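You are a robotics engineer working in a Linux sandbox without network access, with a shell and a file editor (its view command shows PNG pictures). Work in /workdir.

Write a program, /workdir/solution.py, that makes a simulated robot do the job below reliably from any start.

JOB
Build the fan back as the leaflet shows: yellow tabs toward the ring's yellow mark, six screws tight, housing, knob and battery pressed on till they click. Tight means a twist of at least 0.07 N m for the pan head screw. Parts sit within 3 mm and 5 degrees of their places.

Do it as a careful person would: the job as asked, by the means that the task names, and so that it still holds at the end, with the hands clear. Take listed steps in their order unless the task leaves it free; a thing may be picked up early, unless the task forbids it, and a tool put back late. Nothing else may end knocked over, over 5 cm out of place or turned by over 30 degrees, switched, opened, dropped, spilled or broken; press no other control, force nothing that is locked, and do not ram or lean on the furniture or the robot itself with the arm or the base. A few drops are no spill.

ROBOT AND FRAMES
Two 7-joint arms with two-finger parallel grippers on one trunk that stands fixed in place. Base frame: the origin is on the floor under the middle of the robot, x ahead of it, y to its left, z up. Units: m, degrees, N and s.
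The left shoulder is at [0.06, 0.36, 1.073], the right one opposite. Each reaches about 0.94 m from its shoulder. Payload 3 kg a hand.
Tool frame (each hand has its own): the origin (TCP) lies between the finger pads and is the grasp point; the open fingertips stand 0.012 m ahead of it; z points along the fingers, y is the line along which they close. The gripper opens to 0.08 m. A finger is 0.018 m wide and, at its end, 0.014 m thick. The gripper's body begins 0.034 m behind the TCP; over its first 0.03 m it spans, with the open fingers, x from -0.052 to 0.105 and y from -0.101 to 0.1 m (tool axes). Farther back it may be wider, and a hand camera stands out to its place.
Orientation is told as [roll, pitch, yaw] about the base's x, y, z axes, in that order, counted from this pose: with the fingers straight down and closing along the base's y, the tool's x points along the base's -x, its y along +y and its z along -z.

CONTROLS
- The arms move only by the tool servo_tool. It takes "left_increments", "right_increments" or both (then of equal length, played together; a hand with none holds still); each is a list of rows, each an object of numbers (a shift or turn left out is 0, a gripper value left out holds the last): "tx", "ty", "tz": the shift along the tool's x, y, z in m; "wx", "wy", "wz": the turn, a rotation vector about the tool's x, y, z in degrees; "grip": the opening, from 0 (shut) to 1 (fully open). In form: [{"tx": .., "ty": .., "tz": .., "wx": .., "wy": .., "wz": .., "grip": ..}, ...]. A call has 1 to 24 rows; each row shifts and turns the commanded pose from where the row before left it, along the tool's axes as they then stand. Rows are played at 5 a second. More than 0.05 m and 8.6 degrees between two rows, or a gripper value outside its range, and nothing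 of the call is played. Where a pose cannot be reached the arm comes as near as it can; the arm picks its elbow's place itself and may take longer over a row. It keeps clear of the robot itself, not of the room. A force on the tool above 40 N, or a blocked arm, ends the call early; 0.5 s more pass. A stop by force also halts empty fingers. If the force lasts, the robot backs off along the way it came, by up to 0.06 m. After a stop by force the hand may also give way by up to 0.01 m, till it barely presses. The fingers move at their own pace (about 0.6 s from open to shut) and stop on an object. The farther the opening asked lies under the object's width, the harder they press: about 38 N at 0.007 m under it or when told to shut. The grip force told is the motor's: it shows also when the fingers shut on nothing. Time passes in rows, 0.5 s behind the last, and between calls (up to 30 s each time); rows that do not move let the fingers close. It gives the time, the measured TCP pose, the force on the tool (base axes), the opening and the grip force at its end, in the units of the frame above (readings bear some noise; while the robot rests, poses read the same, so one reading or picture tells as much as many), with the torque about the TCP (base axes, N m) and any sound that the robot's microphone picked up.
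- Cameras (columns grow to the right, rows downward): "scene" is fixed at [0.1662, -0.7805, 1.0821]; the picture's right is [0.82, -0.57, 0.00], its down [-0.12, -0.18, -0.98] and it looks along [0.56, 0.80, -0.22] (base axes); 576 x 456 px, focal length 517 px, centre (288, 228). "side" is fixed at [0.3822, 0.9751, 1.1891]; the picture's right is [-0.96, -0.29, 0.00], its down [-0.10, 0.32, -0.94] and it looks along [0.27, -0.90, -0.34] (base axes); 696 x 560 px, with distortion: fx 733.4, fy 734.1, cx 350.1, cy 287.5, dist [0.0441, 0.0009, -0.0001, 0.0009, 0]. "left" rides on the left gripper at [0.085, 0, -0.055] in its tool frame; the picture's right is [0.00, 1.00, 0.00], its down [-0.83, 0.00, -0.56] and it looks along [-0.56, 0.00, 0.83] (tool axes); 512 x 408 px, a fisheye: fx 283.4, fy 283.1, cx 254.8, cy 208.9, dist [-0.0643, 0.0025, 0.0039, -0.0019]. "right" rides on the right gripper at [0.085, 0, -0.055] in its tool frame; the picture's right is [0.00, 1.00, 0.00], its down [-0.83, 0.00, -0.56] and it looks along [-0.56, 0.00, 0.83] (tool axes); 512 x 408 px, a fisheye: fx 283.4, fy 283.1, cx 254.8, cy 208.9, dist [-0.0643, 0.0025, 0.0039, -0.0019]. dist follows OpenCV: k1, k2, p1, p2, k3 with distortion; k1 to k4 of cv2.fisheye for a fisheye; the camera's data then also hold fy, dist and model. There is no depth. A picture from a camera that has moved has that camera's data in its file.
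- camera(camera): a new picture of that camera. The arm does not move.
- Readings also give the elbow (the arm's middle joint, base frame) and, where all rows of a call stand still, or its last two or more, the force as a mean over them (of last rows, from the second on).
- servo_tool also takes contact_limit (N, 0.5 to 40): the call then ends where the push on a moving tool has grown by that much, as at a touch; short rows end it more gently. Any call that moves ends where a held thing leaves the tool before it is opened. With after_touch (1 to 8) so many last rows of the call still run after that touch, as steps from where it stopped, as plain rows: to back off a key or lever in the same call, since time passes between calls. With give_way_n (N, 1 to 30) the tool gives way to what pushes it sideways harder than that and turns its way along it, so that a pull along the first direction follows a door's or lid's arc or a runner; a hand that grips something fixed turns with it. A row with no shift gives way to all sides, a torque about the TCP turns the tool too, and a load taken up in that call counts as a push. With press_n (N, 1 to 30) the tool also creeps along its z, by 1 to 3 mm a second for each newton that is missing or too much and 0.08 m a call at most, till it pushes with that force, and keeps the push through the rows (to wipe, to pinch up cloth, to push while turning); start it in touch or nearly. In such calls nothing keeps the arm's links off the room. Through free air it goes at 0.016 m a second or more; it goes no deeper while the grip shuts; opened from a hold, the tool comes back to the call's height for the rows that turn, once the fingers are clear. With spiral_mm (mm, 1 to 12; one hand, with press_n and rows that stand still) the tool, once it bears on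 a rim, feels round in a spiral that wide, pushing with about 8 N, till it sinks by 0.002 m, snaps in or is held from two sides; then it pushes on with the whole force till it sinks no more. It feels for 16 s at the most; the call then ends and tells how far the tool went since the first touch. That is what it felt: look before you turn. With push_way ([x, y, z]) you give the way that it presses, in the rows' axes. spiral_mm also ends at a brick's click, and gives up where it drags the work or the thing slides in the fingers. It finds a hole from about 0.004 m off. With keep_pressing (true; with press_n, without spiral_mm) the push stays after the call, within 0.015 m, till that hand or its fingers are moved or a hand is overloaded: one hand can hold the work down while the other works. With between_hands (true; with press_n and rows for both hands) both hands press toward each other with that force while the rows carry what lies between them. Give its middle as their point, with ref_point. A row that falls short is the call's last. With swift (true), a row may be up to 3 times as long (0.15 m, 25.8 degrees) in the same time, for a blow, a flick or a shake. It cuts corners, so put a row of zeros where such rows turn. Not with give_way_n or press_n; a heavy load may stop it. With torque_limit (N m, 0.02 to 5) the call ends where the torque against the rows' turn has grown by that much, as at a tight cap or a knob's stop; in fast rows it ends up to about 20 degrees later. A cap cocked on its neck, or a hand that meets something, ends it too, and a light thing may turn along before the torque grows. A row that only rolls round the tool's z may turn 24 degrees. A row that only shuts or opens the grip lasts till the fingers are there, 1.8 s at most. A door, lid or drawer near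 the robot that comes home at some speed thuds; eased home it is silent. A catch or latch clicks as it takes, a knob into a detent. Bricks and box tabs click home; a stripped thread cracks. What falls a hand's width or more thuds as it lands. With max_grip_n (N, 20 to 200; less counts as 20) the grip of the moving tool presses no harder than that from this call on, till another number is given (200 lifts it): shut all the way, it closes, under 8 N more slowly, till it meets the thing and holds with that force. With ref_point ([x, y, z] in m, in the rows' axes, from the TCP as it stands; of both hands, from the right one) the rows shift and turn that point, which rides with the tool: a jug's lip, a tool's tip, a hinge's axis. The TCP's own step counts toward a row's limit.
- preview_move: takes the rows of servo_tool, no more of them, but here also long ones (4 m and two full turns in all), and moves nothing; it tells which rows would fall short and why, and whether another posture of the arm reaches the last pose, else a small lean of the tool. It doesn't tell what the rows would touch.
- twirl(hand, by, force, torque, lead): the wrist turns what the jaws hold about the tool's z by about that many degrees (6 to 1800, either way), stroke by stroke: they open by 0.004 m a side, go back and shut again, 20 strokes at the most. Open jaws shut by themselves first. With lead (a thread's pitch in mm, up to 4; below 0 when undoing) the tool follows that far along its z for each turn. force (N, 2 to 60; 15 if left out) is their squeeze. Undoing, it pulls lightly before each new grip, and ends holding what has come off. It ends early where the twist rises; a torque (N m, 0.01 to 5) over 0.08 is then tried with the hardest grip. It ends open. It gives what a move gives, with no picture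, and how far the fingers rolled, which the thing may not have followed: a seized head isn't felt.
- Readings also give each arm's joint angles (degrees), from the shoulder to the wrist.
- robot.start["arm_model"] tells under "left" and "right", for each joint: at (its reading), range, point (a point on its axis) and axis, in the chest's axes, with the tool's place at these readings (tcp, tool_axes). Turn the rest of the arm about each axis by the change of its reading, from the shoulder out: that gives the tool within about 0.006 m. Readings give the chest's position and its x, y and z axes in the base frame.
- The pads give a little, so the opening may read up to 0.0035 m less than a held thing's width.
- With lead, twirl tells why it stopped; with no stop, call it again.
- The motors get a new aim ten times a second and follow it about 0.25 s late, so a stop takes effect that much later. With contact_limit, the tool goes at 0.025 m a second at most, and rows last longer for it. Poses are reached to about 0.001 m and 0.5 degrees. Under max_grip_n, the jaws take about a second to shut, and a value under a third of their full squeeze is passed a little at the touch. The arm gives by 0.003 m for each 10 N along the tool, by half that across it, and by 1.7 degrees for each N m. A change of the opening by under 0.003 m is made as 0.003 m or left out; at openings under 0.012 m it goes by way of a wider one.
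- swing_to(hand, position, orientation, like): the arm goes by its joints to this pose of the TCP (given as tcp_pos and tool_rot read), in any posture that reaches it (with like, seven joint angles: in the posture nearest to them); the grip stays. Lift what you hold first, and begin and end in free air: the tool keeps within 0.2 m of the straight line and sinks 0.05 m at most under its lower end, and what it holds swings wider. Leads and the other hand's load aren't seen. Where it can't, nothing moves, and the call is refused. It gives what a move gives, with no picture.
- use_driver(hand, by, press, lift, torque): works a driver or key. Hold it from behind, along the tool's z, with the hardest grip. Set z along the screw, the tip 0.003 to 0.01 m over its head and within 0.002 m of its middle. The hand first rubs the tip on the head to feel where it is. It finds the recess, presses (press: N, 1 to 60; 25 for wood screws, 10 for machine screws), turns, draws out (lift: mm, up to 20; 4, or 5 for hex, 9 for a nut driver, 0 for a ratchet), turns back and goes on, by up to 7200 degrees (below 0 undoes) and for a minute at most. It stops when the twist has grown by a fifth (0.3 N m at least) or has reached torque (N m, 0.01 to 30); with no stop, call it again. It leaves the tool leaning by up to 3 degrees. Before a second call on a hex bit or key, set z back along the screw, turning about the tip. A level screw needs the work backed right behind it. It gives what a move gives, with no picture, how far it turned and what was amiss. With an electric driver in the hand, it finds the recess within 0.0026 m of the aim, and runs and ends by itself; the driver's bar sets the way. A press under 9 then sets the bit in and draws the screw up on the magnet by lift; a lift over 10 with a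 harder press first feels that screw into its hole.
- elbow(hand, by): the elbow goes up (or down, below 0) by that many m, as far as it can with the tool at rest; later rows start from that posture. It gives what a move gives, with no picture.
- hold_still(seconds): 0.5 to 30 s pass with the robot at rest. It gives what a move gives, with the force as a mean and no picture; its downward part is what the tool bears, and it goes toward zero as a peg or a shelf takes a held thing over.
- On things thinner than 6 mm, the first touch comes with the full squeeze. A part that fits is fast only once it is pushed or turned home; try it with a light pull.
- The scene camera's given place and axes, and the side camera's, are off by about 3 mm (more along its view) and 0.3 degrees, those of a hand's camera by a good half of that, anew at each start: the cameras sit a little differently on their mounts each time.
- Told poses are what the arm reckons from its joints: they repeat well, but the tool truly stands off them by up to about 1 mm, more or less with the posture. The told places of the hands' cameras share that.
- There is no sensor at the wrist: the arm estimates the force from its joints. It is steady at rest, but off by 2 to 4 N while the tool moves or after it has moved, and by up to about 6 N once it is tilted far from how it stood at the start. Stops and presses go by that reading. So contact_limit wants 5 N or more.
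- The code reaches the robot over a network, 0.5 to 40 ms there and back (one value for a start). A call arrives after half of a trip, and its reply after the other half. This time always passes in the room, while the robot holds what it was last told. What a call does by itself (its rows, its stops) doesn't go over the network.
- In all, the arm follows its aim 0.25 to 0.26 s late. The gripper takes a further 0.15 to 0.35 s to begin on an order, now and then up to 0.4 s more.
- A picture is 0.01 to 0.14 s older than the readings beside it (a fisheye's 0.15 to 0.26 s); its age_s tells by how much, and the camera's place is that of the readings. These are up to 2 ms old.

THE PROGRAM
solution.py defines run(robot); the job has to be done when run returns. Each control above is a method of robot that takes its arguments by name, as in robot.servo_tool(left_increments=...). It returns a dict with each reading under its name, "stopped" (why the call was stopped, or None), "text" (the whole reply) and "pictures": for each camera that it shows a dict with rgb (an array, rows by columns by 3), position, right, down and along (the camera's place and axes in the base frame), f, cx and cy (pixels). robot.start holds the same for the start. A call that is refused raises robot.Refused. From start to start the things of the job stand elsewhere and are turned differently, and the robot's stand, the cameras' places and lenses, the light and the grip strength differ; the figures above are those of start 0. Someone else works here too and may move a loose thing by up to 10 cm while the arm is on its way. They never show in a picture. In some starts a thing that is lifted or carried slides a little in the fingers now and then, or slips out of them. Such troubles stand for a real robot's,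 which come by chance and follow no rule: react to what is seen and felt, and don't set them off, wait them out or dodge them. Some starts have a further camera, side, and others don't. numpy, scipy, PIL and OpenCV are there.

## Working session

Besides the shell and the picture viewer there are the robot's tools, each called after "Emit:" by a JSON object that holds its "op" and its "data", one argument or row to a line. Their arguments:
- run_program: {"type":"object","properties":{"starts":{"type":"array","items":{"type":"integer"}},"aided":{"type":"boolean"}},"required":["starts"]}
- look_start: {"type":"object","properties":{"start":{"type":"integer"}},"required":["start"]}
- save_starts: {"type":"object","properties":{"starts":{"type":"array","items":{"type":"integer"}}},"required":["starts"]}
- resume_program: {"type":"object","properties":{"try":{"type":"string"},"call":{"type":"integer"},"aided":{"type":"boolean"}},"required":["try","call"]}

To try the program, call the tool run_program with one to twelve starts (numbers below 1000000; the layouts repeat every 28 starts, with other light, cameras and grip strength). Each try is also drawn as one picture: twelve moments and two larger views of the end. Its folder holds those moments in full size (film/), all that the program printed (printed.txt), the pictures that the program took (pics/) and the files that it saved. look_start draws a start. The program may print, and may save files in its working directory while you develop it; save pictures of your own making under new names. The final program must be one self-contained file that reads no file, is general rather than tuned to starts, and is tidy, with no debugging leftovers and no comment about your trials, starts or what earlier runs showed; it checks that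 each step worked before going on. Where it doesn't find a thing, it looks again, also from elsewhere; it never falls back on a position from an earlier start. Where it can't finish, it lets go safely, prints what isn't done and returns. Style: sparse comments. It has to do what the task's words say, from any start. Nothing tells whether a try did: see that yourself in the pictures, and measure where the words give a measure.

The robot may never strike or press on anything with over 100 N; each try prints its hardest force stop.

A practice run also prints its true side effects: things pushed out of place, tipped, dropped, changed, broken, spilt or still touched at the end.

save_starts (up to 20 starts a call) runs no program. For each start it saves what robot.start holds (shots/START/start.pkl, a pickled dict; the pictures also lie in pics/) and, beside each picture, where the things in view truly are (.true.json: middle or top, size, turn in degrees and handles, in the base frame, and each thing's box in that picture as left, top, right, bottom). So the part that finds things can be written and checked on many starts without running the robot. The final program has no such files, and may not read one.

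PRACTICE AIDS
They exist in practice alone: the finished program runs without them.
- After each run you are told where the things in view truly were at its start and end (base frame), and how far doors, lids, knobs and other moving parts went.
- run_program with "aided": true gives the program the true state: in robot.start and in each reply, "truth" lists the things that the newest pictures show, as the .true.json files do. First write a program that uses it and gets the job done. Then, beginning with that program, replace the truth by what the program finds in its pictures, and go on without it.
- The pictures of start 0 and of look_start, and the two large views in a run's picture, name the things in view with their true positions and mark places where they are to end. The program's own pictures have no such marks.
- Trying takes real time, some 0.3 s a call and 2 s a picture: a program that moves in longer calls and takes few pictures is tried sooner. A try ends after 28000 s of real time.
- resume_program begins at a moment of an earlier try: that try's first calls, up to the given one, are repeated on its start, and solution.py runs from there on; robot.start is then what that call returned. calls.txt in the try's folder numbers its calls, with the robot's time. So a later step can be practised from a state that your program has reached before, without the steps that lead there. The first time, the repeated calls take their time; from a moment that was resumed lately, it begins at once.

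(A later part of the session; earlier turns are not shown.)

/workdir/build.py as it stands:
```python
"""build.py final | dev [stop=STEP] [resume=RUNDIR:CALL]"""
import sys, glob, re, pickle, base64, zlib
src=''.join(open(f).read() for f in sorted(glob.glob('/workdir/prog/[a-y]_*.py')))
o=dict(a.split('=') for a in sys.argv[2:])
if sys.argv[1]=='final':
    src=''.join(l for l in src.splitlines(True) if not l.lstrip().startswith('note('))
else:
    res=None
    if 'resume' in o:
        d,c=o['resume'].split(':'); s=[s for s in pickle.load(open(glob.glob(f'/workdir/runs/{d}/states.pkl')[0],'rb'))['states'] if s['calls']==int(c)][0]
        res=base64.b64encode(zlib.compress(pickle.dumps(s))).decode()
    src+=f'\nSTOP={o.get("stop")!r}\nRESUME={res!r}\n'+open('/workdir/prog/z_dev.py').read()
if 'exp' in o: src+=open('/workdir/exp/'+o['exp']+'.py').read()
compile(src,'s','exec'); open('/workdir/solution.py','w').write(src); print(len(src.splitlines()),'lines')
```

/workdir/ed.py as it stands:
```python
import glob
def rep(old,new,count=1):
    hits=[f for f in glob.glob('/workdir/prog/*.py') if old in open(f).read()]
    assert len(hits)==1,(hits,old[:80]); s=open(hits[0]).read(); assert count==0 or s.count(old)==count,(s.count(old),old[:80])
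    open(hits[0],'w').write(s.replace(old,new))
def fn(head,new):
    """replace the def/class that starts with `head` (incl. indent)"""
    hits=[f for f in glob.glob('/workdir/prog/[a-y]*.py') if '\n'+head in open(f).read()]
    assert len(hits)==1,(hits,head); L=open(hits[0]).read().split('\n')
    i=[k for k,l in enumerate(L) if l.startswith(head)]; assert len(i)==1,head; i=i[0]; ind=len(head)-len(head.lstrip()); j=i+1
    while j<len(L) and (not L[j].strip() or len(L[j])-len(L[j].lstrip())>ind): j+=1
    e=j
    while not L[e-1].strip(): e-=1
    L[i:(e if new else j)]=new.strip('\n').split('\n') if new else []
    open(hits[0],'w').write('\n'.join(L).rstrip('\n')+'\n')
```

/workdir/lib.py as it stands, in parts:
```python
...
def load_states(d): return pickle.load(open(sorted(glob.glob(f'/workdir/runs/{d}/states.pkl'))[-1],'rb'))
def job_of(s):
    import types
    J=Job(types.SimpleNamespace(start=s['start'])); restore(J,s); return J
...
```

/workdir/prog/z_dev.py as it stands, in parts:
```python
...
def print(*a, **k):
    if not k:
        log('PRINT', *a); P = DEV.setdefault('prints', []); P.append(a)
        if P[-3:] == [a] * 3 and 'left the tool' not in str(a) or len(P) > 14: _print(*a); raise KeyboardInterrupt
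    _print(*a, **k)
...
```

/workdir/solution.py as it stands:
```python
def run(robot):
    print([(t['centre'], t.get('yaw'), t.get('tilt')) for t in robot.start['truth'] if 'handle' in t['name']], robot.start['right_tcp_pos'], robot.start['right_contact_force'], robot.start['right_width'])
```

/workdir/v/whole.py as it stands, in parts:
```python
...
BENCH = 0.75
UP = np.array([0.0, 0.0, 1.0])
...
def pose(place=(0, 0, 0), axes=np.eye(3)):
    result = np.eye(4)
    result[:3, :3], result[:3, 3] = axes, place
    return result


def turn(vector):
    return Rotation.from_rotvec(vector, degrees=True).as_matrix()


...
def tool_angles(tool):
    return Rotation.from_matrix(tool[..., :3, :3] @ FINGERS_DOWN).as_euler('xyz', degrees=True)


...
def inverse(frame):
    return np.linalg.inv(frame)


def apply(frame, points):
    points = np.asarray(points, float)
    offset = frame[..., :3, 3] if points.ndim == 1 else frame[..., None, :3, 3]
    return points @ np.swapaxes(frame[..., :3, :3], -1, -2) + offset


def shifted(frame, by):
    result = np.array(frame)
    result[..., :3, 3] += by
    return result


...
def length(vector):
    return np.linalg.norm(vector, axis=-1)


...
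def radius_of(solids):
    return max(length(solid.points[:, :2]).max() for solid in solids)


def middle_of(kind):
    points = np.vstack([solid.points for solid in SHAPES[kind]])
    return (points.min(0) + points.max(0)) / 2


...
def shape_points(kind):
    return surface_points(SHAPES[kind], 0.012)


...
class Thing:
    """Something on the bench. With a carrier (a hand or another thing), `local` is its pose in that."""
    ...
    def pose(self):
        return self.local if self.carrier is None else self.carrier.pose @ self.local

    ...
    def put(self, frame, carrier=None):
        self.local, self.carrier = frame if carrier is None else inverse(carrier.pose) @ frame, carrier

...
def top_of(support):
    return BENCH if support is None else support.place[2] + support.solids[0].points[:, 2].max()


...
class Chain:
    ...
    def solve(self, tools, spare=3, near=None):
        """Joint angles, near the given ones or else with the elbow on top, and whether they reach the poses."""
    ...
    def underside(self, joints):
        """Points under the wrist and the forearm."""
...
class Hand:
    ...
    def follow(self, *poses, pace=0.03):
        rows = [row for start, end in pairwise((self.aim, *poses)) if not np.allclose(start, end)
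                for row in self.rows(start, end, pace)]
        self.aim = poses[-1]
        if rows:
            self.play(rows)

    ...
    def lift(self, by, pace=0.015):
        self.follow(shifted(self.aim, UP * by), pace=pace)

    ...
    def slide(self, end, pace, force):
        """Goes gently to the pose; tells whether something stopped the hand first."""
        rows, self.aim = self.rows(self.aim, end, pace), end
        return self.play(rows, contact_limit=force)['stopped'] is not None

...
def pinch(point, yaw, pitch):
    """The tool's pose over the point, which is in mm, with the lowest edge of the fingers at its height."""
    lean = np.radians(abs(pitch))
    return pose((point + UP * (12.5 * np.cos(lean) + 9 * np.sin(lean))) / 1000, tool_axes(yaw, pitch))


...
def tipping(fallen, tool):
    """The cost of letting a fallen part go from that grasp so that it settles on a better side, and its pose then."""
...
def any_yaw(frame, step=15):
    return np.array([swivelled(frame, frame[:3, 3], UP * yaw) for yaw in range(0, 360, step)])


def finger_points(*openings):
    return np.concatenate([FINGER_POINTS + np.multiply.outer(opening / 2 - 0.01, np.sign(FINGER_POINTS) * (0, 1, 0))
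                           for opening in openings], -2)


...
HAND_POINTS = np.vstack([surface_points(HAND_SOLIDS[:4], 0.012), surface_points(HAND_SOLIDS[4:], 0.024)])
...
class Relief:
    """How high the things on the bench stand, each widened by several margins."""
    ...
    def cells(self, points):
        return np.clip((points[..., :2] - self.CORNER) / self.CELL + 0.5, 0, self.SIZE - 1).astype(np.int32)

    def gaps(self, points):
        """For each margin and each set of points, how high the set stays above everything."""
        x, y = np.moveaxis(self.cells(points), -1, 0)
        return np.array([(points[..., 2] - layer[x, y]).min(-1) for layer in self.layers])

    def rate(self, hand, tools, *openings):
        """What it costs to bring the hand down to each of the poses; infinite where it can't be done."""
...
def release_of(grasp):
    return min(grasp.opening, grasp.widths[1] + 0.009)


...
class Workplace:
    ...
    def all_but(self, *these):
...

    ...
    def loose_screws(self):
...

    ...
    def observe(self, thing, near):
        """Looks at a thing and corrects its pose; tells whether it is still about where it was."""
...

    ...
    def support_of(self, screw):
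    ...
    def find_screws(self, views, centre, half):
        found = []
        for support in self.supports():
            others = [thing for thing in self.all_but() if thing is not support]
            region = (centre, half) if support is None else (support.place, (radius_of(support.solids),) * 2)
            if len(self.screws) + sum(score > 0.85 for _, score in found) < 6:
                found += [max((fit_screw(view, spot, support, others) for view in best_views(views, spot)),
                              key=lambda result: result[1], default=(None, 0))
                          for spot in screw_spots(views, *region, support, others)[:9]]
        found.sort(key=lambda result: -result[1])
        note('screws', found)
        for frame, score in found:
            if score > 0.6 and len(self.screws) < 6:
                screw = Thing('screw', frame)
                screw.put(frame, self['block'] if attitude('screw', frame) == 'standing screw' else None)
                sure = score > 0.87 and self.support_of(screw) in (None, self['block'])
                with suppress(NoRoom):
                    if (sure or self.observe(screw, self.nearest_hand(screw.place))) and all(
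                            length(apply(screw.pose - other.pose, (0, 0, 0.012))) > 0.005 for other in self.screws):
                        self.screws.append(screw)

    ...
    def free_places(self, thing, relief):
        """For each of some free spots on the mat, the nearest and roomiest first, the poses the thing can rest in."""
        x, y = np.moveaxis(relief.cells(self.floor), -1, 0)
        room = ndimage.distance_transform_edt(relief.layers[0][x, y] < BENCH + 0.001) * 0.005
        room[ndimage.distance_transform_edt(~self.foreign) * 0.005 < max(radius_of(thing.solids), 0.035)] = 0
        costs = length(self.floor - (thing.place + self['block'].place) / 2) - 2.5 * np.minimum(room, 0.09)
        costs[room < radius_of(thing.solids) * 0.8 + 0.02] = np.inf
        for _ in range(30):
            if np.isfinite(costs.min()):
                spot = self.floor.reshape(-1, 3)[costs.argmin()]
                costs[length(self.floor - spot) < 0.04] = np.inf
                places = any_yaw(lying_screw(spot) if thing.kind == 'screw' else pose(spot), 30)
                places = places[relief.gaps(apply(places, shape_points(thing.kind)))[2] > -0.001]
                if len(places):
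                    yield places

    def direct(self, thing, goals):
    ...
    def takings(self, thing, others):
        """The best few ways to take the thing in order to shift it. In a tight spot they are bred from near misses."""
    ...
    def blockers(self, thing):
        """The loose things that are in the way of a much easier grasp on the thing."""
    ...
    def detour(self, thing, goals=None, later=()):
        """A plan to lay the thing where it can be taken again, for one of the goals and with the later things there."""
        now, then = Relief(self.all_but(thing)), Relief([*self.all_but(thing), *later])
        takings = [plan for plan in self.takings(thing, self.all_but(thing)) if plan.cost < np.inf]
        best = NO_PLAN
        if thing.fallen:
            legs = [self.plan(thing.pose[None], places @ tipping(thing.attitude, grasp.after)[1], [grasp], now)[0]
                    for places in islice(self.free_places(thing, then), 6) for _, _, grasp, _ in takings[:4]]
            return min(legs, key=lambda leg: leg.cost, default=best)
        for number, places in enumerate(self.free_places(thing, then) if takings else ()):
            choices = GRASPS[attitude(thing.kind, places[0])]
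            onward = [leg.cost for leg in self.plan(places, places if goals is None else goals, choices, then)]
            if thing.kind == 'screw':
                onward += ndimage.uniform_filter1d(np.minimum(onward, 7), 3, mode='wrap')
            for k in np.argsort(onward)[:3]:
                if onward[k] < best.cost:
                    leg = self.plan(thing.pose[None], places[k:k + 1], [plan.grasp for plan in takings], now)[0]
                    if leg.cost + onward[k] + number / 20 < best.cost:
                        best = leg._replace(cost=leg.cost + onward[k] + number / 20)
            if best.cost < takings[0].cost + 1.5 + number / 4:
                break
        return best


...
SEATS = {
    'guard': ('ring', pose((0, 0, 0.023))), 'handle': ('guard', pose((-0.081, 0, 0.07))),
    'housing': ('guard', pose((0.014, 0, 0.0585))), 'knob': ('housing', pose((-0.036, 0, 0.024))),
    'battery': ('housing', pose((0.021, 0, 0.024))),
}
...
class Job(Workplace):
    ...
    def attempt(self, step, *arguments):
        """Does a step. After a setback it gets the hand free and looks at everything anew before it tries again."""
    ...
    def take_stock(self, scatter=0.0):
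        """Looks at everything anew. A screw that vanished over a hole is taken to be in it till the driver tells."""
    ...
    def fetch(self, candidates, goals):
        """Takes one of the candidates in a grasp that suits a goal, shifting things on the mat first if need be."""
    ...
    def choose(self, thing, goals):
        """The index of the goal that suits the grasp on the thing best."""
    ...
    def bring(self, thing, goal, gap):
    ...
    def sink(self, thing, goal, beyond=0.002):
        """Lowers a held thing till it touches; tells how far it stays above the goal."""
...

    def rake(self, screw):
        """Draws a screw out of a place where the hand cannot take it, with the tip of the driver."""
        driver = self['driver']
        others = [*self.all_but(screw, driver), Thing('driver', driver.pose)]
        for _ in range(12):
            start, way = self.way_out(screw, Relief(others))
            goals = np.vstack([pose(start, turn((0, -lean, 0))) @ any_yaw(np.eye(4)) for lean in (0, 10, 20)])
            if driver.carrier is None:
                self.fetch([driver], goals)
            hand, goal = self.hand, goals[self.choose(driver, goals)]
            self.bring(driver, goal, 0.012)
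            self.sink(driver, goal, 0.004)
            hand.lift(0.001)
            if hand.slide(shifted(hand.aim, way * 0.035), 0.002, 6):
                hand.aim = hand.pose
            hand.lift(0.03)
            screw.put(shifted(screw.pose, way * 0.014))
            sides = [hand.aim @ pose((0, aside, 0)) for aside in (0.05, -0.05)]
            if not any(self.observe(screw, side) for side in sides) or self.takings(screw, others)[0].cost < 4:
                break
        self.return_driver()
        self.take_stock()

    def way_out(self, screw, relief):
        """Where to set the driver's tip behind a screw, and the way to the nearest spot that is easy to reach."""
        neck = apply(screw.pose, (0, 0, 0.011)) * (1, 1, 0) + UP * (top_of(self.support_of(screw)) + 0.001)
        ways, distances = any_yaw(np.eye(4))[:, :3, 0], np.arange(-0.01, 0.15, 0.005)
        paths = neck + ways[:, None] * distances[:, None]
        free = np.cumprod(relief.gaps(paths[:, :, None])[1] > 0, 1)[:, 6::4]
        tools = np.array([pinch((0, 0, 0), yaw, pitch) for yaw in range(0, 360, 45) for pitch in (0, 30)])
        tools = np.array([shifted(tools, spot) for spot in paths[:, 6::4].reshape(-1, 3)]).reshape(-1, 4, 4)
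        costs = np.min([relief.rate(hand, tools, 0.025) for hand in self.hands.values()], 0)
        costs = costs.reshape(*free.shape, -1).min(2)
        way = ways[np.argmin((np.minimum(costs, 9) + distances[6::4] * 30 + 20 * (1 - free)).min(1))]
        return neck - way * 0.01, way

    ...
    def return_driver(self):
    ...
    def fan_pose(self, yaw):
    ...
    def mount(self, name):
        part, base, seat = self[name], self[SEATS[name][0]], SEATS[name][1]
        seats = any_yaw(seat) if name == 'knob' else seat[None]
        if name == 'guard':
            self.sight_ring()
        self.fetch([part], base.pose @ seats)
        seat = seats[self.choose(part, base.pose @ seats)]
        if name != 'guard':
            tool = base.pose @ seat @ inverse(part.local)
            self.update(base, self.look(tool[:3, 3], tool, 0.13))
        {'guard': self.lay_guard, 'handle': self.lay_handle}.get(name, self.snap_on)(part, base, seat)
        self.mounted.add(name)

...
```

```bash
cd /workdir && export OMP_NUM_THREADS=1 OPENBLAS_NUM_THREADS=1 && python3 - <<'E'
from ed import *
fn('    def rake(', '''
    def rake(self, thing):
        """Draws a thing out of a place where the hand cannot take it, with the tip of the driver."""
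        driver, stroke = self['driver'], 0.028 + 1.5 * radius_of(thing.solids)
        others = [*self.all_but(thing, driver), Thing('driver', driver.pose)]
        for _ in range(12):
            start, way = self.way_out(thing, Relief(others))
            goals = np.vstack([pose(start, turn((0, -lean, 0))) @ any_yaw(np.eye(4)) for lean in (0, 10, 20)])
            if driver.carrier is None:
                self.fetch([driver], goals)
            hand, goal = self.hand, goals[self.choose(driver, goals)]
            self.bring(driver, goal, 0.012)
            self.sink(driver, goal, 0.004)
            hand.lift(0.001)
            if hand.slide(shifted(hand.aim, way * stroke), 0.002, 6):
                hand.aim = hand.pose
            hand.follow(shifted(hand.aim, -way * 0.003), shifted(hand.aim, UP * 0.03 - way * 0.006), pace=0.015)
            thing.put(shifted(thing.pose, way * 0.014))
            sides = [hand.aim @ pose((0, aside, 0)) for aside in (0.05, -0.05) if thing.kind == 'screw']
            if not any(self.observe(thing, side) for side in sides) or self.takings(thing, others)[0].cost < 4:
                break
        self.return_driver()
        self.take_stock()
''')
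fn('    def way_out(', '''
    def way_out(self, thing, relief):
        """Where to set the driver's tip behind a thing, and the way to the nearest spot that is easy to reach."""
        small = thing.kind == 'screw'
        middle = apply(thing.pose, (0, 0, 0.011) if small else middle_of(thing.kind))
        middle[2] = (top_of(self.support_of(thing)) if small else BENCH) + 0.001
        ways, distances = any_yaw(np.eye(4))[:, :3, 0], np.arange(-0.01, 0.15, 0.005)
        paths = middle + ways[:, None] * distances[:, None]
        free = np.cumprod(relief.gaps(paths[:, :, None])[1 if small else 3] > 0, 1)[:, 6::4]
        tools = np.array([pinch((0, 0, 0), yaw, pitch) for yaw in range(0, 360, 45) for pitch in (0, 30)])
        tools = np.array([shifted(tools, spot) for spot in paths[:, 6::4].reshape(-1, 3)]).reshape(-1, 4, 4)
        costs = np.min([relief.rate(hand, tools, 0.025) for hand in self.hands.values()], 0)
        costs = costs.reshape(*free.shape, -1).min(2)
        way = ways[np.argmin((np.minimum(costs, 9) + distances[6::4] * 30 + 20 * (1 - free)).min(1))]
        behind = middle - way * np.arange(0.01 * small, 0.2, 0.001)[:, None]
        return behind[np.argmax(Relief([thing], 0).gaps(behind[:, None])[1 if small else 2] > 0)], way
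''')
rep("""        self.fetch([part], base.pose @ seats)
        seat = seats[self.choose(part, base.pose @ seats)]
""","""        try:
            self.fetch([part], base.pose @ seats)
        except NoGrasp:
            self.rake(part)
            self.fetch([part], base.pose @ seats)
        seat = seats[self.choose(part, base.pose @ seats)]
""")
rep("if score > 0.6 and len(self.screws) < 6:","if score > 0.5 and len(self.screws) < 6:")
E
cat > t87.py <<'E'
from lib import *
S=load_states('056_start373'); J=job_of([s for s in S['states'] if s['calls']==1326][0]); h=J['handle']; d=J['driver']
others = [*J.all_but(h, d), Thing('driver', d.pose)]
start,way=J.way_out(h,Relief(others)); print(start,way)
goals = np.vstack([pose(start, turn((0, -lean, 0))) @ any_yaw(np.eye(4)) for lean in (0, 10, 20)])
p=J.direct(d,goals); print(p.cost,p.goal)
E
python3 t87.py; python3 build.py dev resume=056_start373:1326 stop=seat_screw
```

```text
[ 0.9589387  -0.27340851  0.751     ] [-0.96592583  0.25881905  0.        ]
0.040000000000000036 [[ 0.85286853  0.49240388 -0.17364818  0.9589387 ]
 [-0.5         0.8660254   0.         -0.27340851]
 [ 0.15038373  0.08682409  0.98480775  0.751     ]
 [ 0.          0.          0.          1.        ]]
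2400 lines
```

Emit:
{"op": "resume_program", "data": {
  "try": "056_start373",
  "call": 1326,
  "aided": true
}}

```text
start 373: the program ran to its end; ended at 3143 s after 853 calls; force stops 1, the hardest at 40 N; side effects: none; picture: runs/059_start373/film.png
truly, at the start (base frame, m): domed wire guard middle [0.701, 0.322, 0.787], turned -114.0 degrees; short carry handle middle [0.901, -0.204, 0.773], turned -93.0 degrees; pan head screw middle [0.804, -0.231, 0.754], turned 95.0 degrees; pan head screw middle [0.598, -0.163, 0.753], turned -111.0 degrees; pan head screw middle [0.888, -0.107, 0.754], turned -173.0 degrees; pan head screw middle [0.565, -0.201, 0.754], turned 66.0 degrees; control housing middle [0.693, -0.424, 0.766], turned 99.0 degrees; ribbed speed knob middle [0.549, -0.274, 0.758], turned 90.0 degrees; small battery middle [0.583, -0.434, 0.772], turned -109.0 degrees; rim ring middle [0.705, 0.0, 0.778], turned -90.0 degrees; electric cross screwdriver middle [0.829, -0.333, 0.909], turned -90.0 degrees; way bar (green end pushed in: it drives in; red: o middle [0.824, -0.333, 0.858], slid to 0.005 (shut -0.005, open 0.005); cross screwdriver middle [0.83, -0.416, 0.851], turned -90.0 degrees; electric cross screwdriver shaft middle [0.83, -0.333, 0.805], turned to -0.0 degrees (shut 0.0, open 360.0)
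truly, at the end (base frame, m): domed wire guard middle [0.703, 0.074, 0.822], turned 145.0 degrees; short carry handle middle [0.956, -0.271, 0.768], turned 102.0 degrees; pan head screw middle [0.831, 0.095, 0.792], turned 86.0 degrees; pan head screw middle [0.575, 0.052, 0.788], turned 163.0 degrees; pan head screw middle [0.881, -0.109, 0.753], turned -104.0 degrees; pan head screw middle [0.66, -0.205, 0.771], turned -74.0 degrees; control housing middle [0.693, -0.424, 0.766], turned 99.0 degrees; ribbed speed knob middle [0.549, -0.274, 0.758], turned 90.0 degrees; small battery middle [0.583, -0.434, 0.772], turned -109.0 degrees
truly, parts that move: way bar (green end pushed in: it drives in; red: o slides from -5 (shut) to 5 (open) mm: 5 at the start, 5 to 5 on the way, 5 at the end; electric cross screwdriver shaft turns from 0 (shut) to 360 (open) degrees: -0 at the start, -9506.7 to -0 on the way, -9506.7 at the end
mount: the driver is not in its stand
mount: not to be seen: handle
mount: not to be seen: handle
mount: the hand met something on its way down
mount: the hand met something on its way down
mount: not to be seen: handle
mount: the hand met something on its way down
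mount: the hand met something on its way down
Stopped: mount keeps failing. Not done: handle, housing, knob, battery, 2 of the screws.
```

```bash
cd /workdir && export OMP_NUM_THREADS=1 OPENBLAS_NUM_THREADS=1 && cat > exp/rakepart.py <<'E'

def build(self):
    part = self['handle']
    goals = (self.fan_pose(0) @ SEATS['handle'][1])[None]
    def get():
        try:
            self.fetch([part], goals)
        except NoGrasp:
            self.rake(part)
            self.fetch([part], goals)
    self.attempt(get)
Job.build = build
E
python3 build.py dev resume=056_start373:522 exp=rakepart
```

```text
2412 lines
```

Emit:
{"op": "resume_program", "data": {
  "try": "056_start373",
  "call": 522,
  "aided": true
}}

```text
start 373: the program ran to its end; ended at 2004 s after 769 calls; force stops 0; side effects: none; picture: runs/060_start373/film.png
truly, at the start (base frame, m): domed wire guard middle [0.701, 0.322, 0.787], turned -114.0 degrees; short carry handle middle [0.901, -0.204, 0.773], turned -93.0 degrees; pan head screw middle [0.804, -0.231, 0.754], turned 95.0 degrees; pan head screw middle [0.598, -0.163, 0.753], turned -111.0 degrees; pan head screw middle [0.888, -0.107, 0.754], turned -173.0 degrees; pan head screw middle [0.565, -0.201, 0.754], turned 66.0 degrees; control housing middle [0.693, -0.424, 0.766], turned 99.0 degrees; ribbed speed knob middle [0.549, -0.274, 0.758], turned 90.0 degrees; small battery middle [0.583, -0.434, 0.772], turned -109.0 degrees; rim ring middle [0.705, 0.0, 0.778], turned -90.0 degrees; electric cross screwdriver middle [0.829, -0.333, 0.909], turned -90.0 degrees; way bar (green end pushed in: it drives in; red: o middle [0.824, -0.333, 0.858], slid to 0.005 (shut -0.005, open 0.005); cross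 screwdriver middle [0.83, -0.416, 0.851], turned -90.0 degrees; electric cross screwdriver shaft middle [0.83, -0.333, 0.805], turned to -0.0 degrees (shut 0.0, open 360.0)
truly, at the end (base frame, m): domed wire guard middle [0.701, 0.322, 0.787], turned -114.0 degrees; short carry handle middle [0.607, -0.337, 0.773], turned 60.0 degrees; pan head screw middle [0.874, -0.156, 0.753], turned -69.0 degrees; pan head screw middle [0.69, -0.235, 0.771], turned 167.0 degrees; pan head screw middle [0.66, -0.265, 0.771], turned 145.0 degrees; pan head screw middle [0.888, -0.107, 0.754], turned -173.0 degrees; pan head screw middle [0.66, -0.205, 0.771], turned -74.0 degrees; control housing middle [0.693, -0.424, 0.766], turned 99.0 degrees; ribbed speed knob middle [0.549, -0.274, 0.758], turned 90.0 degrees; small battery middle [0.583, -0.434, 0.772], turned -109.0 degrees
truly, parts that move: way bar (green end pushed in: it drives in; red: o slides from -5 (shut) to 5 (open) mm: 5 at the start, 5 to 5 on the way, 5 at the end; electric cross screwdriver shaft turns from 0 (shut) to 360 (open) degrees: -0 at the start, -560.3 to -0 on the way, -560.3 at the end
get: no grasp suits the handle
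get: the driver does not go into its place
get: the driver does not go into its place
```

```bash
cd /workdir && ./lg 060_start373 | grep -v "swung off\|route via" | cut -c1-150 | awk '/sunk/{n++; if(n>3)next} !/sunk/{n=0} {print}' | head -90
```

```text
522 STEP get ()
522 plan driver [829.9 -331.8 756] right 0 direct [0 -30 1]
527 see stand v0 .73 [.8 -1 0] -.3 
532 gripped w 42.2 z -.1 [-.5 -.4 .1] ax [-.01 0 0]
541 brought [-.4 .1 12.5] F [-3 2 -3] w 42.2 [-.8 -.1 .5] ax [-.18 0 0] [0 -40 0]
542 sunk [0 .4 -1] F [0 2 0] w 42.2 [-1.2 -.4 0] ax [-.18 0 0] 
552 brought [-.6 -.1 68] F [0 1 -2] w 42.2 [5.7 -.1 0] ax [-.04 0 0] [0 -30 0]
553 sunk [-.8 .3 63.7] F [-1 0 -2] w 42.2 [5.9 -.5 .3] ax [-.04 0 -18.1] 
555 sunk [2.6 -1.2 63.8] F [-2 2 -2] w 42.2 [5.5 -1 .2] ax [-.04 0 -39.2] 
557 sunk [2 2.4 63.7] F [-2 2 -2] w 42.2 [5.1 -.6 .3] ax [-.04 0 -59.7] 
662 examined supine handle v16 [888 -249.8 768.2] tilt 91 err [3.3 1.8 .2] yaw -4.1 tilt 91 [(0.99 'sup' .62) (0.88 'sup' .64) (0.59 'pro' .55)]
662 PRINT get: no grasp suits the handle
759 examined supine handle v34 [887.9 -249.8 768.2] tilt 91 err [3.4 1.8 .2] yaw -4.1 tilt 91 [(1 'sup' .63) (0.88 'sup' .64) (0.56 'pro' .55)]
759 STEP get ()
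759 plan driver [830.8 -332.8 756] right .1 direct [0 -30 0]
765 see stand v37 .74 [-.2 -.1 0] .1 [.91 .69 .78]
770 gripped w 42.2 z -.3 [.2 0 .3] ax [-.03 0 -111.8]
776 brought [.3 -.4 12.1] F [-1 2 -3] w 42.2 [.3 .1 -.1] ax [-.02 0 -111.8] [0 -30 0]
777 sunk [0 -.3 -1] F [-3 1 2] w 42.2 [-.4 0 0] ax [-.02 0 -111.8] 
784 brought [.2 -.2 67.7] F [-3 1 -2] w 42.2 [7.2 .1 .3] ax [-.06 0 -111.8] [0 -30 0]
785 sunk [-.2 -.7 63.8] F [-1 2 -1] w 42.2 [6.6 -.4 .2] ax [-.06 0 -138.9] 
787 sunk [.8 2.3 63.7] F [-1 2 -2] w 42.2 [6.6 -.4 .3] ax [-.06 0 -169.8] 
789 sunk [-3 1.5 63.7] F [-2 0 0] w 42.2 [7.4 -.6 .3] ax [-.06 0 -184.7] 
832 PRINT get: the driver does not go into its place
839 brought [-.5 .3 68.5] F [-1 0 -4] w 42.2 [4.9 -.4 -.5] ax [-.04 0 -378.2] [0 -30 0]
840 sunk [.1 .6 63.9] F [-2 0 -2] w 42.2 [4.3 -.7 .1] ax [-.04 0 -378.2] 
842 sunk [-1.2 -2 63.7] F [-1 2 -3] w 42.2 [4.6 -.1 .3] ax [-.04 0 -378.2] 
844 sunk [2.3 -2 64.1] F [-1 1 -1] w 42.2 [4.1 -.1 -.1] ax [-.04 0 -395.3] 
887 PRINT get: the driver does not go into its place
897 brought [-.6 -.4 68.6] F [-1 2 -4] w 42.2 [4 -.7 .4] ax [-.04 0 -521.9] [0 -30 0]
898 sunk [.3 -.4 64] F [-1 2 -4] w 42.2 [4.1 -.7 0] ax [-.04 0 -560.3] 
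900 sunk [-3.4 1.8 57.6] F [-2 2 -3] w 42.2 [3.8 -1 .4] ax [-.03 0 -560.3] 
902 sunk [2.9 3.3 64] F [-2 1 -1] w 42.2 [3.5 -.4 0] ax [-.04 0 -560.3] 
1004 examined supine handle v53 [887.7 -249.7 768.2] tilt 91 err [3.6 1.7 .2] yaw -4.1 tilt 91 [(0.98 'sup' .62) (0.83 'sup' .63) (0.58 'pro' .55)]
1004 STEP get ()
1004 plan driver [830.6 -332.9 756] right .1 direct [0 -30 0]
1009 see stand v56 .74 [0 .4 0] 0 [.93 .73 .79]
1014 gripped w 42.6 z -.2 [-.2 .6 .2] ax [-.02 -.01 -560.3]
1023 brought [-.1 .3 11.8] F [-1 2 -3] w 42.6 [-.1 1.2 .2] ax [-.02 -.01 -560.3] [0 -30 0]
1024 sunk [.3 .2 -1.1] F [-1 2 0] w 42.6 [-.5 1.3 .1] ax [-.02 -.01 -560.3] 
1037 brought [.1 -.3 68.2] F [-1 0 -1] w 42.2 [1.4 .8 -.2] ax [-.03 -.01 -560.3] [0 -30 1]
1039 sunk [1 -.5 -.1] F [-3 3 2] w 42.2 [-.5 0 .1] ax [-.02 0 -560.3] 
1143 examined supine handle v72 [793.8 -212.8 768.2] tilt 91 err [3.3 -.7 2.2] yaw -43.2 tilt 93 [(0.89 'sup' .63) (0.7 'sup' .56) (0.27 'pro' .49)]
1143 plan supine handle [793.8 -212.8 768.2] right 17.4 detour [2 0 -59]
1152 see handle v75 .58 [.6 -1.5 0] -2.8 err [2.2 1.8 2.2] yaw -40.3 tilt 93 [.9 .75 .68]
1159 gripped w 11.8 z .2 err [2.8 3.5 2.7] yaw 139.4 tilt 93
1167 brought [-.1 -.1 8.4] F [0 1 0] w 11.8 err [.4 4.3 1.6] yaw -21.5 tilt 95 [0 0 -30]
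1168 sunk [0 0 .3] F [0 0 0] w 11.8 err [.3 4.2 1.7] yaw -24.7 tilt 95 
1183 examined supine handle v76 [594.7 -353.8 768.2] tilt 91 err [2.1 1.7 .2] yaw -.7 tilt 91 [(1 'sup' .6) (0.93 'sup' .63) (0.51 'pro' .53)]
1183 plan supine handle [594.7 -353.8 768.2] right 3.6 detour [2 46 58]
1187 see handle v79 .58 [.3 .5 0] -.3 err [1.7 1.3 .2] yaw -.4 tilt 91 
1193 gripped w 16 z -.4 err [3.2 4.9 1.7] yaw 59.5 tilt 91
1202 brought [.1 -.4 8] F [-1 1 1] w 16 err [-.4 -.3 6.5] yaw -1.1 tilt 14 [0 -32 120]
1203 sunk [.3 -.4 -2.7] F [0 0 0] w 16 err [-.6 -.3 6.2] yaw -1.1 tilt 14 
1224 examined supine handle v80 [621.3 -535.5 768.2] tilt 91 err [-.3 2.9 .2] tilt 91 [(1.17 'sup' .67) (1 'sup' .61)]
1224 plan supine handle [621.3 -535.5 768.2] right 4 detour [1 -21 -61]
1231 see handle v83 .60 [0 .2 0] 3.6 err [1.1 3.4 .2] yaw -3.5 tilt 91 
1238 gripped w 16.7 z .1 err [.1 3.1 -.4] yaw -25.7 tilt 91
1246 brought [-.1 .2 8.2] F [1 1 1] w 16.7 err [1.4 1 3.4] yaw .2 tilt 18 [0 52 -90]
1247 sunk [.1 -.1 -4.6] F [-2 1 4] w 16.7 err [.3 .4 4.2] yaw .2 tilt 18 
1263 examined handle v84 [606.6 -541.3 750] err [.4 .3 0] tilt 0 [(1.62 'han' .71) (1.35 'han' .7) (0.36 'han' .51)]
1263 plan handle [606.6 -541.3 750] right .2 direct [0 0 -11]
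1267 see handle v87 .71 [0 -.2 0] .1 err [.5 .5 0] 
1272 gripped w 11.8 z -.5 err [0 -.5 .5] tilt 1
1275 held handle v88 .68 moved 0 [0 -.1 1] .9 err [.3 -.1 -.7] tilt 1
1291 END cpu 327
```

```bash
cd /workdir && export OMP_NUM_THREADS=1 OPENBLAS_NUM_THREADS=1 && cat > t88.py <<'E'
import glob,re,numpy as np
R=[]
for f in glob.glob('runs/04[489]*/log.txt')+glob.glob('runs/05[3-6]*/log.txt'):
    for l in open(f):
        m=re.search(r'held driver v\d+ ([\d.]+) moved \S+ (\[[^]]*\]) \S+ \[\'tiperr (\[[^]]*\])',l)
        if m: R.append((float(m[1]),*eval(m[2])[:2],*eval(m[3])[:2]))
R=np.array(R); e=np.hypot(R[:,3],R[:,4]); b=np.hypot(R[:,1]+R[:,3],R[:,2]+R[:,4])
print(len(R),'visual',np.percentile(e,[50,90,97,100]).round(1),'blind',np.percentile(b,[50,90,97,100]).round(1))
E
python3 t88.py
```

```text
496 visual [2.9 5.2 6.8 8.5] blind [ 1.3  2.5  3.5 17.4]
```

```bash
cd /workdir && export OMP_NUM_THREADS=1 OPENBLAS_NUM_THREADS=1 && python3 - <<'E'
from ed import *
rep("""            if hand.slide(shifted(hand.aim, way * stroke), 0.002, 6):
                hand.aim = hand.pose
""","""            if hand.slide(shifted(hand.aim, way * stroke), 0.002, 6):
                hand.aim = hand.pose
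                driver.put(shifted(hand.pose @ inverse(hand.grasp.after), -way * 0.004), hand)
""")
rep("""        free = np.cumprod(relief.gaps(paths[:, :, None])[1 if small else 3] > 0, 1)[:, 6::4]
""","""        swept = paths[:, :, None] + (0 if small else apply(thing.pose, shape_points(thing.kind)) - middle + UP * 0.002)
        free = np.cumprod((relief.gaps(swept)[1] > 0) | (distances < (-1 if small else 0.012)), 1)[:, 6::4]
""")
E
python3 t87.py; python3 build.py dev; python3 lint.py; python3 build.py final; python3 lint.py
```

```text
[ 0.9589387  -0.27340851  0.751     ] [1. 0. 0.]
0.040000000000000036 [[ 0.85286853  0.49240388 -0.17364818  0.9589387 ]
 [-0.5         0.8660254   0.         -0.27340851]
 [ 0.15038373  0.08682409  0.98480775  0.751     ]
 [ 0.          0.          0.          1.        ]]
2402 lines
unused in module {'MARGINS', 'CELL', 'CORNER', 'GIVE', 'SIZE', 'LIFTS'}
unused def __getitem__
undefined set()
long Counter({130: 4, 170: 3, 145: 2, 135: 2, 120: 1, 240: 1, 155: 1, 230: 1, 210: 1, 140: 1, 275: 1, 250: 1, 200: 1, 125: 1, 205: 1, 185: 1})
2274 lines
unused in module {'GIVE', 'MARGINS', 'LIFTS', 'SIZE', 'CORNER', 'CELL'}
unused def __getitem__
undefined set()
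long Counter()
```

```bash
cd /workdir && export OMP_NUM_THREADS=1 OPENBLAS_NUM_THREADS=1 && python3 - <<'E'
from ed import *
rep("(np.minimum(costs, 9) + distances[6::4] * 30","(np.minimum(costs, 9 + ways[:, :1]) + distances[6::4] * 30")
E
python3 t87.py; python3 build.py final; python3 lint.py; python3 build.py dev resume=056_start373:522 exp=rakepart
```

```text
[ 0.9589387  -0.27340851  0.751     ] [-1.0000000e+00  1.2246468e-16  0.0000000e+00]
0.040000000000000036 [[ 0.85286853  0.49240388 -0.17364818  0.9589387 ]
 [-0.5         0.8660254   0.         -0.27340851]
 [ 0.15038373  0.08682409  0.98480775  0.751     ]
 [ 0.          0.          0.          1.        ]]
2274 lines
unused in module {'LIFTS', 'CORNER', 'SIZE', 'MARGINS', 'GIVE', 'CELL'}
unused def __getitem__
undefined set()
long Counter()
2414 lines
```

Emit:
{"op": "resume_program", "data": {
  "try": "056_start373",
  "call": 522,
  "aided": true
}}

```text
start 373: the program ran to its end; ended at 1738 s after 629 calls; force stops 0; side effects: none; picture: runs/061_start373/film.png
truly, at the start (base frame, m): domed wire guard middle [0.701, 0.322, 0.787], turned -114.0 degrees; short carry handle middle [0.901, -0.204, 0.773], turned -93.0 degrees; pan head screw middle [0.804, -0.231, 0.754], turned 95.0 degrees; pan head screw middle [0.598, -0.163, 0.753], turned -111.0 degrees; pan head screw middle [0.888, -0.107, 0.754], turned -173.0 degrees; pan head screw middle [0.565, -0.201, 0.754], turned 66.0 degrees; control housing middle [0.693, -0.424, 0.766], turned 99.0 degrees; ribbed speed knob middle [0.549, -0.274, 0.758], turned 90.0 degrees; small battery middle [0.583, -0.434, 0.772], turned -109.0 degrees; rim ring middle [0.705, 0.0, 0.778], turned -90.0 degrees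; electric cross screwdriver middle [0.829, -0.333, 0.909], turned -90.0 degrees; way bar (green end pushed in: it drives in; red: o middle [0.824, -0.333, 0.858], slid to 0.005 (shut -0.005, open 0.005); cross screwdriver middle [0.83, -0.416, 0.851], turned -90.0 degrees; electric cross screwdriver shaft middle [0.83, -0.333, 0.805], turned to -0.0 degrees (shut 0.0, open 360.0)
truly, at the end (base frame, m): domed wire guard middle [0.701, 0.322, 0.787], turned -114.0 degrees; short carry handle middle [0.865, -0.251, 0.768], turned 76.0 degrees; pan head screw middle [0.874, -0.156, 0.753], turned -69.0 degrees; pan head screw middle [0.69, -0.235, 0.771], turned 167.0 degrees; pan head screw middle [0.66, -0.265, 0.771], turned 145.0 degrees; pan head screw middle [0.888, -0.107, 0.754], turned -173.0 degrees; pan head screw middle [0.816, -0.179, 0.753], turned -174.0 degrees; pan head screw middle [0.66, -0.205, 0.771], turned -74.0 degrees; control housing middle [0.693, -0.424, 0.766], turned 99.0 degrees; ribbed speed knob middle [0.549, -0.274, 0.758], turned 90.0 degrees; small battery middle [0.583, -0.434, 0.772], turned -109.0 degrees; way bar (green end pushed in: it drives in; red: o middle [0.826, -0.332, 0.859], slid to 0.005 (shut -0.005, open 0.005); electric cross screwdriver middle [0.832, -0.331, 0.909], turned -90.0 degrees; electric cross screwdriver shaft middle [0.83, -0.332, 0.805], turned to -91.0 degrees (shut 0.0, open 360.0); cross screwdriver middle [0.83, -0.416, 0.851], turned -90.0 degrees; rim ring middle [0.705, 0.0, 0.778], turned -90.0 degrees
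truly, parts that move: way bar (green end pushed in: it drives in; red: o slides from -5 (shut) to 5 (open) mm: 5 at the start, 5 to 5 on the way, 5 at the end; electric cross screwdriver shaft turns from 0 (shut) to 360 (open) degrees: -0 at the start, -91 to -0 on the way, -91 at the end
get: no grasp suits the handle
get: no grasp suits the handle
get: no grasp suits the handle
```

```bash
cd /workdir && ./lg 061_start373 | grep -v "swung off\|route via" | cut -c1-150 | awk '/sunk/{n++; if(n>2)next} !/sunk/{n=0} {print}' | head -50; export OMP_NUM_THREADS=1 OPENBLAS_NUM_THREADS=1; cat > t89.py <<'E'
from lib import *
S=load_states('061_start373'); J=job_of(S['states'][-1]); h=J['handle']; d=J['driver']
others = [*J.all_but(h, d), Thing('driver', d.pose)]
print(J.way_out(h,Relief(others)))
R=Relief(J.all_but()); c=R.cells(h.place); im=np.clip((R.layers[0][c[0]-170:c[0]+100,c[1]-130:c[1]+130]-BENCH)/.08,0,1)**.5*255
cv2.imwrite('v/a.png',cv2.resize(cv2.applyColorMap(im.astype(np.uint8)[::-1,::-1],cv2.COLORMAP_TURBO),None,fx=2,fy=2))
print(J.blockers(h), J.takings(h,J.all_but(h,*J.loose_screws()))[0].cost)
E
python3 t89.py
```

```text
522 STEP get ()
522 plan driver [829.9 -331.8 756] right 0 direct [0 -30 1]
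527 see stand v0 .74 [.8 -1 0] -.3 
533 gripped w 42.2 z -.3 [-.8 .1 .3] ax [-.01 0 0]
543 brought [.1 .3 11.9] F [0 1 -3] w 42.2 [-.3 .7 .1] ax [-.18 -.01 0] [0 -40 0]
544 sunk [.8 .7 -.9] F [-2 1 -2] w 42.2 [-1 .3 -.1] ax [-.18 -.01 0] 
558 brought [0 0 68.1] F [-2 1 -4] w 42.2 [-.9 -.2 -.1] ax [-.01 0 0] [0 -30 0]
560 sunk [1.4 -.1 -.3] F [-3 3 4] w 42.2 [-2.2 -.1 .3] ax [0 0 0] 
661 examined supine handle v16 [893.2 -229.3 768.2] tilt 91 err [3.2 1.4 .2] yaw -3.3 tilt 91 [(1.07 'sup' .64) (0.96 'sup' .66) (0.53 'pro' .54)]
661 PRINT get: no grasp suits the handle
760 examined supine handle v34 [893.3 -229.3 768.2] tilt 91 err [3 1.5 .2] yaw -3.1 tilt 91 [(1.1 'sup' .64) (1.01 'sup' .67) (0.55 'pro' .55)]
760 STEP get ()
760 plan driver [830.8 -332.8 756] right .1 direct [0 -30 0]
763 see stand v37 .75 [-.5 .1 0] .1 [.92 .73 .78]
771 gripped w 42.2 z .5 [.7 .4 -.5] ax [-.02 0 0]
778 brought [0 .5 11.6] F [-3 2 -3] w 42.2 [.6 .2 -.6] ax [-.19 -.01 0] [0 -40 0]
779 sunk [.8 .4 -.5] F [-3 3 -2] w 42.2 [-.1 .3 -.5] ax [-.19 -.01 0] 
794 brought [-.6 -.2 67.9] F [-2 3 -2] w 42.2 [6.3 -.1 .1] ax [-.05 0 0] [0 -30 0]
795 sunk [-.5 -.2 64.5] F [-2 3 -1] w 42.2 [6.2 -.2 -.5] ax [-.05 0 0] 
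797 sunk [2.5 1.3 64.5] F [-2 2 -1] w 42.2 [6.2 -.6 -.5] ax [-.05 0 0] 
914 examined supine handle v53 [859.6 -279.2 768.2] tilt 91 err [1 2.6 .2] yaw -1 tilt 91 [(0.86 'sup' .59) (0.64 'sup' .59) (0.61 'pro' .55)]
914 PRINT get: no grasp suits the handle
1018 examined supine handle v71 [859.9 -279.3 768.2] tilt 91 err [.7 2.7 .2] yaw -.9 tilt 91 [(0.82 'sup' .58) (0.73 'sup' .61) (0.57 'pro' .54)]
1018 STEP get ()
1018 plan driver [830.3 -332.7 756] right 0 direct [0 -30 0]
1024 see stand v74 .74 [.1 .1 0] -.3 [.84 .79 .76]
1029 gripped w 42.2 z .3 [-1.6 -.7 -.3] ax [.03 0 -70.5]
1035 brought [.4 -.3 11.8] F [0 1 -2] w 42.2 [-1.4 -.4 .2] ax [.02 0 -70.5] [0 -30 0]
1036 sunk [.6 -.1 -.9] F [-1 1 3] w 42.2 [-1.6 -.6 -.1] ax [.02 0 -70.5] 
1045 brought [.2 .2 68.5] F [-2 0 -4] w 42.2 [-1.9 2.3 -.5] ax [.01 0 -70.5] [0 -30 0]
1047 sunk [.3 -2.3 -.1] F [-2 -2 5] w 42.2 [-2 1.8 .1] ax [.02 .01 -70.5] 
1151 examined supine handle v90 [859.2 -275.4 768.2] tilt 91 err [.4 2 .2] yaw -.3 tilt 91 [(0.83 'sup' .58) (0.73 'sup' .61) (0.63 'pro' .55)]
1151 PRINT get: no grasp suits the handle
1151 END cpu 277
(array([ 0.86604505, -0.25434781,  0.751     ]), array([-0.70710678,  0.70710678,  0.        ]))
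[] 6.802461955556552
```

View /workdir/v/a.png

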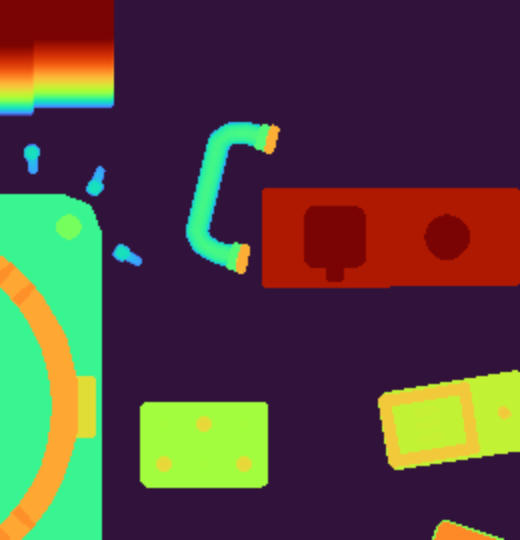

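```bash
cd /workdir && export OMP_NUM_THREADS=1 OPENBLAS_NUM_THREADS=1; awk '($1>=544&&$1<=547)||($1>=779&&$1<=783)||($1>=1036&&$1<=1040){print}' runs/061_start373/calls.txt; cat > t89.py <<'E'
from lib import *
S=load_states('061_start373'); J=job_of(S['states'][-1]); h=J['handle']; d=J['driver']
for k in range(3):
    T=J.takings(h,J.all_but(h))
    for p in T[:3]: print(round(p.cost,1), p.hand and p.hand.side, p.grasp and (tool_angles(h.pose@p.grasp.before).round(),(h.pose@p.grasp.before)[:3,3].round(3),round(p.grasp.cost,1)))
    p=J.detour(h,(J['guard'].pose@SEATS['handle'][1])[None]); print('detour',p.cost)
E
python3 t89.py
```

```text
544 822.2 s servo_tool
545 822.9 s servo_tool
546 828.2 s servo_tool
547 833.5 s servo_tool
779 1190.0 s servo_tool
780 1190.7 s servo_tool
781 1196.0 s servo_tool
782 1201.3 s servo_tool
783 1203.8 s servo_tool
1036 1590.1 s servo_tool
1037 1590.8 s servo_tool
1038 1594.3 s servo_tool
1039 1595.6 s servo_tool
1040 1596.6 s servo_tool
6.6 right (array([   2.,  -21., -101.]), array([ 0.819, -0.245,  0.768]), np.float64(3.7))
6.9 right (array([   2.,  -21., -101.]), array([ 0.819, -0.247,  0.768]), np.float64(4.0))
6.9 right (array([   2.,  -21., -101.]), array([ 0.819, -0.246,  0.768]), np.float64(4.0))
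detour inf
6.8 right (array([   2.,  -21., -101.]), array([ 0.819, -0.247,  0.768]), np.float64(4.0))
6.8 right (array([   2.,  -21., -101.]), array([ 0.819, -0.247,  0.768]), np.float64(4.0))
6.8 right (array([   2.,  -21., -101.]), array([ 0.818, -0.247,  0.768]), np.float64(4.0))
detour inf
6.8 right (array([   2.,  -21., -102.]), array([ 0.818, -0.245,  0.768]), np.float64(3.6))
6.8 right (array([   2.,  -21., -101.]), array([ 0.819, -0.246,  0.768]), np.float64(3.9))
7.0 right (array([   1.,  -21., -100.]), array([ 0.819, -0.246,  0.768]), np.float64(4.0))
detour inf
```

```bash
cd /workdir && export OMP_NUM_THREADS=1 OPENBLAS_NUM_THREADS=1; cat > t89.py <<'E'
from lib import *
S=load_states('061_start373'); J=job_of(S['states'][-1]); h=J['handle']; d=J['driver']
def why(hand,relief,tools,opening):
    f=relief.gaps(apply(tools,finger_points(opening)))[0]>=-.0005; b=relief.gaps(apply(tools,HAND_POINTS))[0]>=.002
    q,r=hand.chain.solve(tools); r2=hand.chain.solve(shifted(tools,UP*.06))[1]; u=relief.gaps(hand.chain.underside(q))[3]>.01
    return np.select([~r,~r2,~f,~b,~u],['.',',','f','b','u'],'#')
T=J.takings(h,J.all_but(h)); g=T[0].grasp; R=Relief(J.all_but(h))
c,f=tipping(h.attitude,g.after); print(c,tool_angles(f@g.after),f[2,:3])
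for places in islice(J.free_places(h,R),6):
    t=places@f@g.after
    print(places[0,:3,3].round(2),''.join(why(J.hands['right'],R,t,release_of(g))),apply(t[0],HAND_POINTS)[:,2].min(), apply(t[0],finger_points(release_of(g)))[:,2].min())
E
python3 t89.py
```

```text
2.6508596563257893 [ 0. 54.  0.] [0.27344551 0.         0.96188749]
[ 0.95 -0.26  0.75] ........b... 0.7556338418772941 0.7600779712582907
[ 0.95 -0.3   0.75] ........f... 0.7556338418772941 0.7600779712582907
[ 0.91 -0.23  0.75] .....bbb.. 0.7556338418772941 0.7600779712582907
[ 0.95 -0.34  0.75] ............ 0.7556338418772941 0.7600779712582907
[ 0.99 -0.26  0.75] ............ 0.7556338418772941 0.7600779712582907
[ 0.95 -0.38  0.75] ............ 0.7556338418772941 0.7600779712582907
```

```bash
cd /workdir && export OMP_NUM_THREADS=1 OPENBLAS_NUM_THREADS=1; python3 - <<'E'
from ed import *
rep("""        costs[room < radius_of(thing.solids) * 0.8 + 0.02] = np.inf
""","""        reach = np.min([length((self.floor - hand.chain.shoulder)[..., :2]) for hand in self.hands.values()], 0)
        costs += 3 * np.maximum(reach - 0.77, 0)
        costs[room < radius_of(thing.solids) * 0.8 + 0.02] = np.inf
""")
rep("islice(self.free_places(thing, then), 6)","islice(self.free_places(thing, then), 10)")
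rep("shifted(hand.aim, way * stroke), 0.002, 6)","shifted(hand.aim, way * stroke), 0.002, 6)")
E
python3 t89.py; (ulimit -v 3500000; timeout 560 python3 dry.py 9 20 16 24 7 22 2>&1 | cut -c1-420)
```

```text
2.6508596563257893 [ 0. 54.  0.] [0.27344551 0.         0.96188749]
[ 0.61 -0.34  0.75] ffbbf.bbbf 0.7556338418772941 0.7600779712582907
[ 0.76 -0.54  0.75] ...bff..##.. 0.7556338418772941 0.7600779712582907
[ 0.8  -0.54  0.75] ....fff.##.. 0.7556338418772941 0.7600779712582907
[ 0.72 -0.55  0.75] ...bb...##.. 0.7556338418772941 0.7600779712582907
[ 0.63 -0.55  0.75] .bbbb...#### 0.7556338418772941 0.7600779712582907
[ 0.59 -0.55  0.75] ##bbb..##### 0.7556338418772941 0.7600779712582907
multiprocessing.pool.RemoteTraceback: 
"""
Traceback (most recent call last):
  File "/workdir/dry.py", line 40, in dry
    try: J.build()
         ~~~~~~~^^
  File "/workdir/v/whole.py", line 1713, in build
    self.fasten(RING_HOLES)
    ~~~~~~~~~~~^^^^^^^^^^^^
  File "/workdir/v/whole.py", line 2100, in fasten
    self.attempt(self.seat_screw, hole, near[hole])
    ~~~~~~~~~~~~^^^^^^^^^^^^^^^^^^^^^^^^^^^^^^^^^^^
  File "/workdir/v/whole.py", line 1734, in attempt
    return step(*arguments)
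  File "/workdir/v/whole.py", line 2050, in seat_screw
    if (offset := hole_offset(view, apply(guard.pose, hole))) is not None:
                  ~~~~~~~~~~~^^^^^^^^^^^^^^^^^^^^^^^^^^^^^^^
  File "/workdir/v/whole.py", line 724, in hole_offset
    blue = view.sample(view.rgb[..., 2], plane_points(mouth, (0.012, 0.012), cell, mouth[2]))
           ^^^^^^^^^^^
AttributeError: 'NoneType' object has no attribute 'sample'
"""

The above exception was the direct cause of the following exception:

Traceback (most recent call last):
  File "/workdir/dry.py", line 62, in <module>
    for r in Pool(2).imap_unordered(dry,ns): print(r,flush=True)
             ~~~~~~~~~~~~~~~~~~~~~~^^^^^^^^
AttributeError: 'NoneType' object has no attribute 'sample'
```

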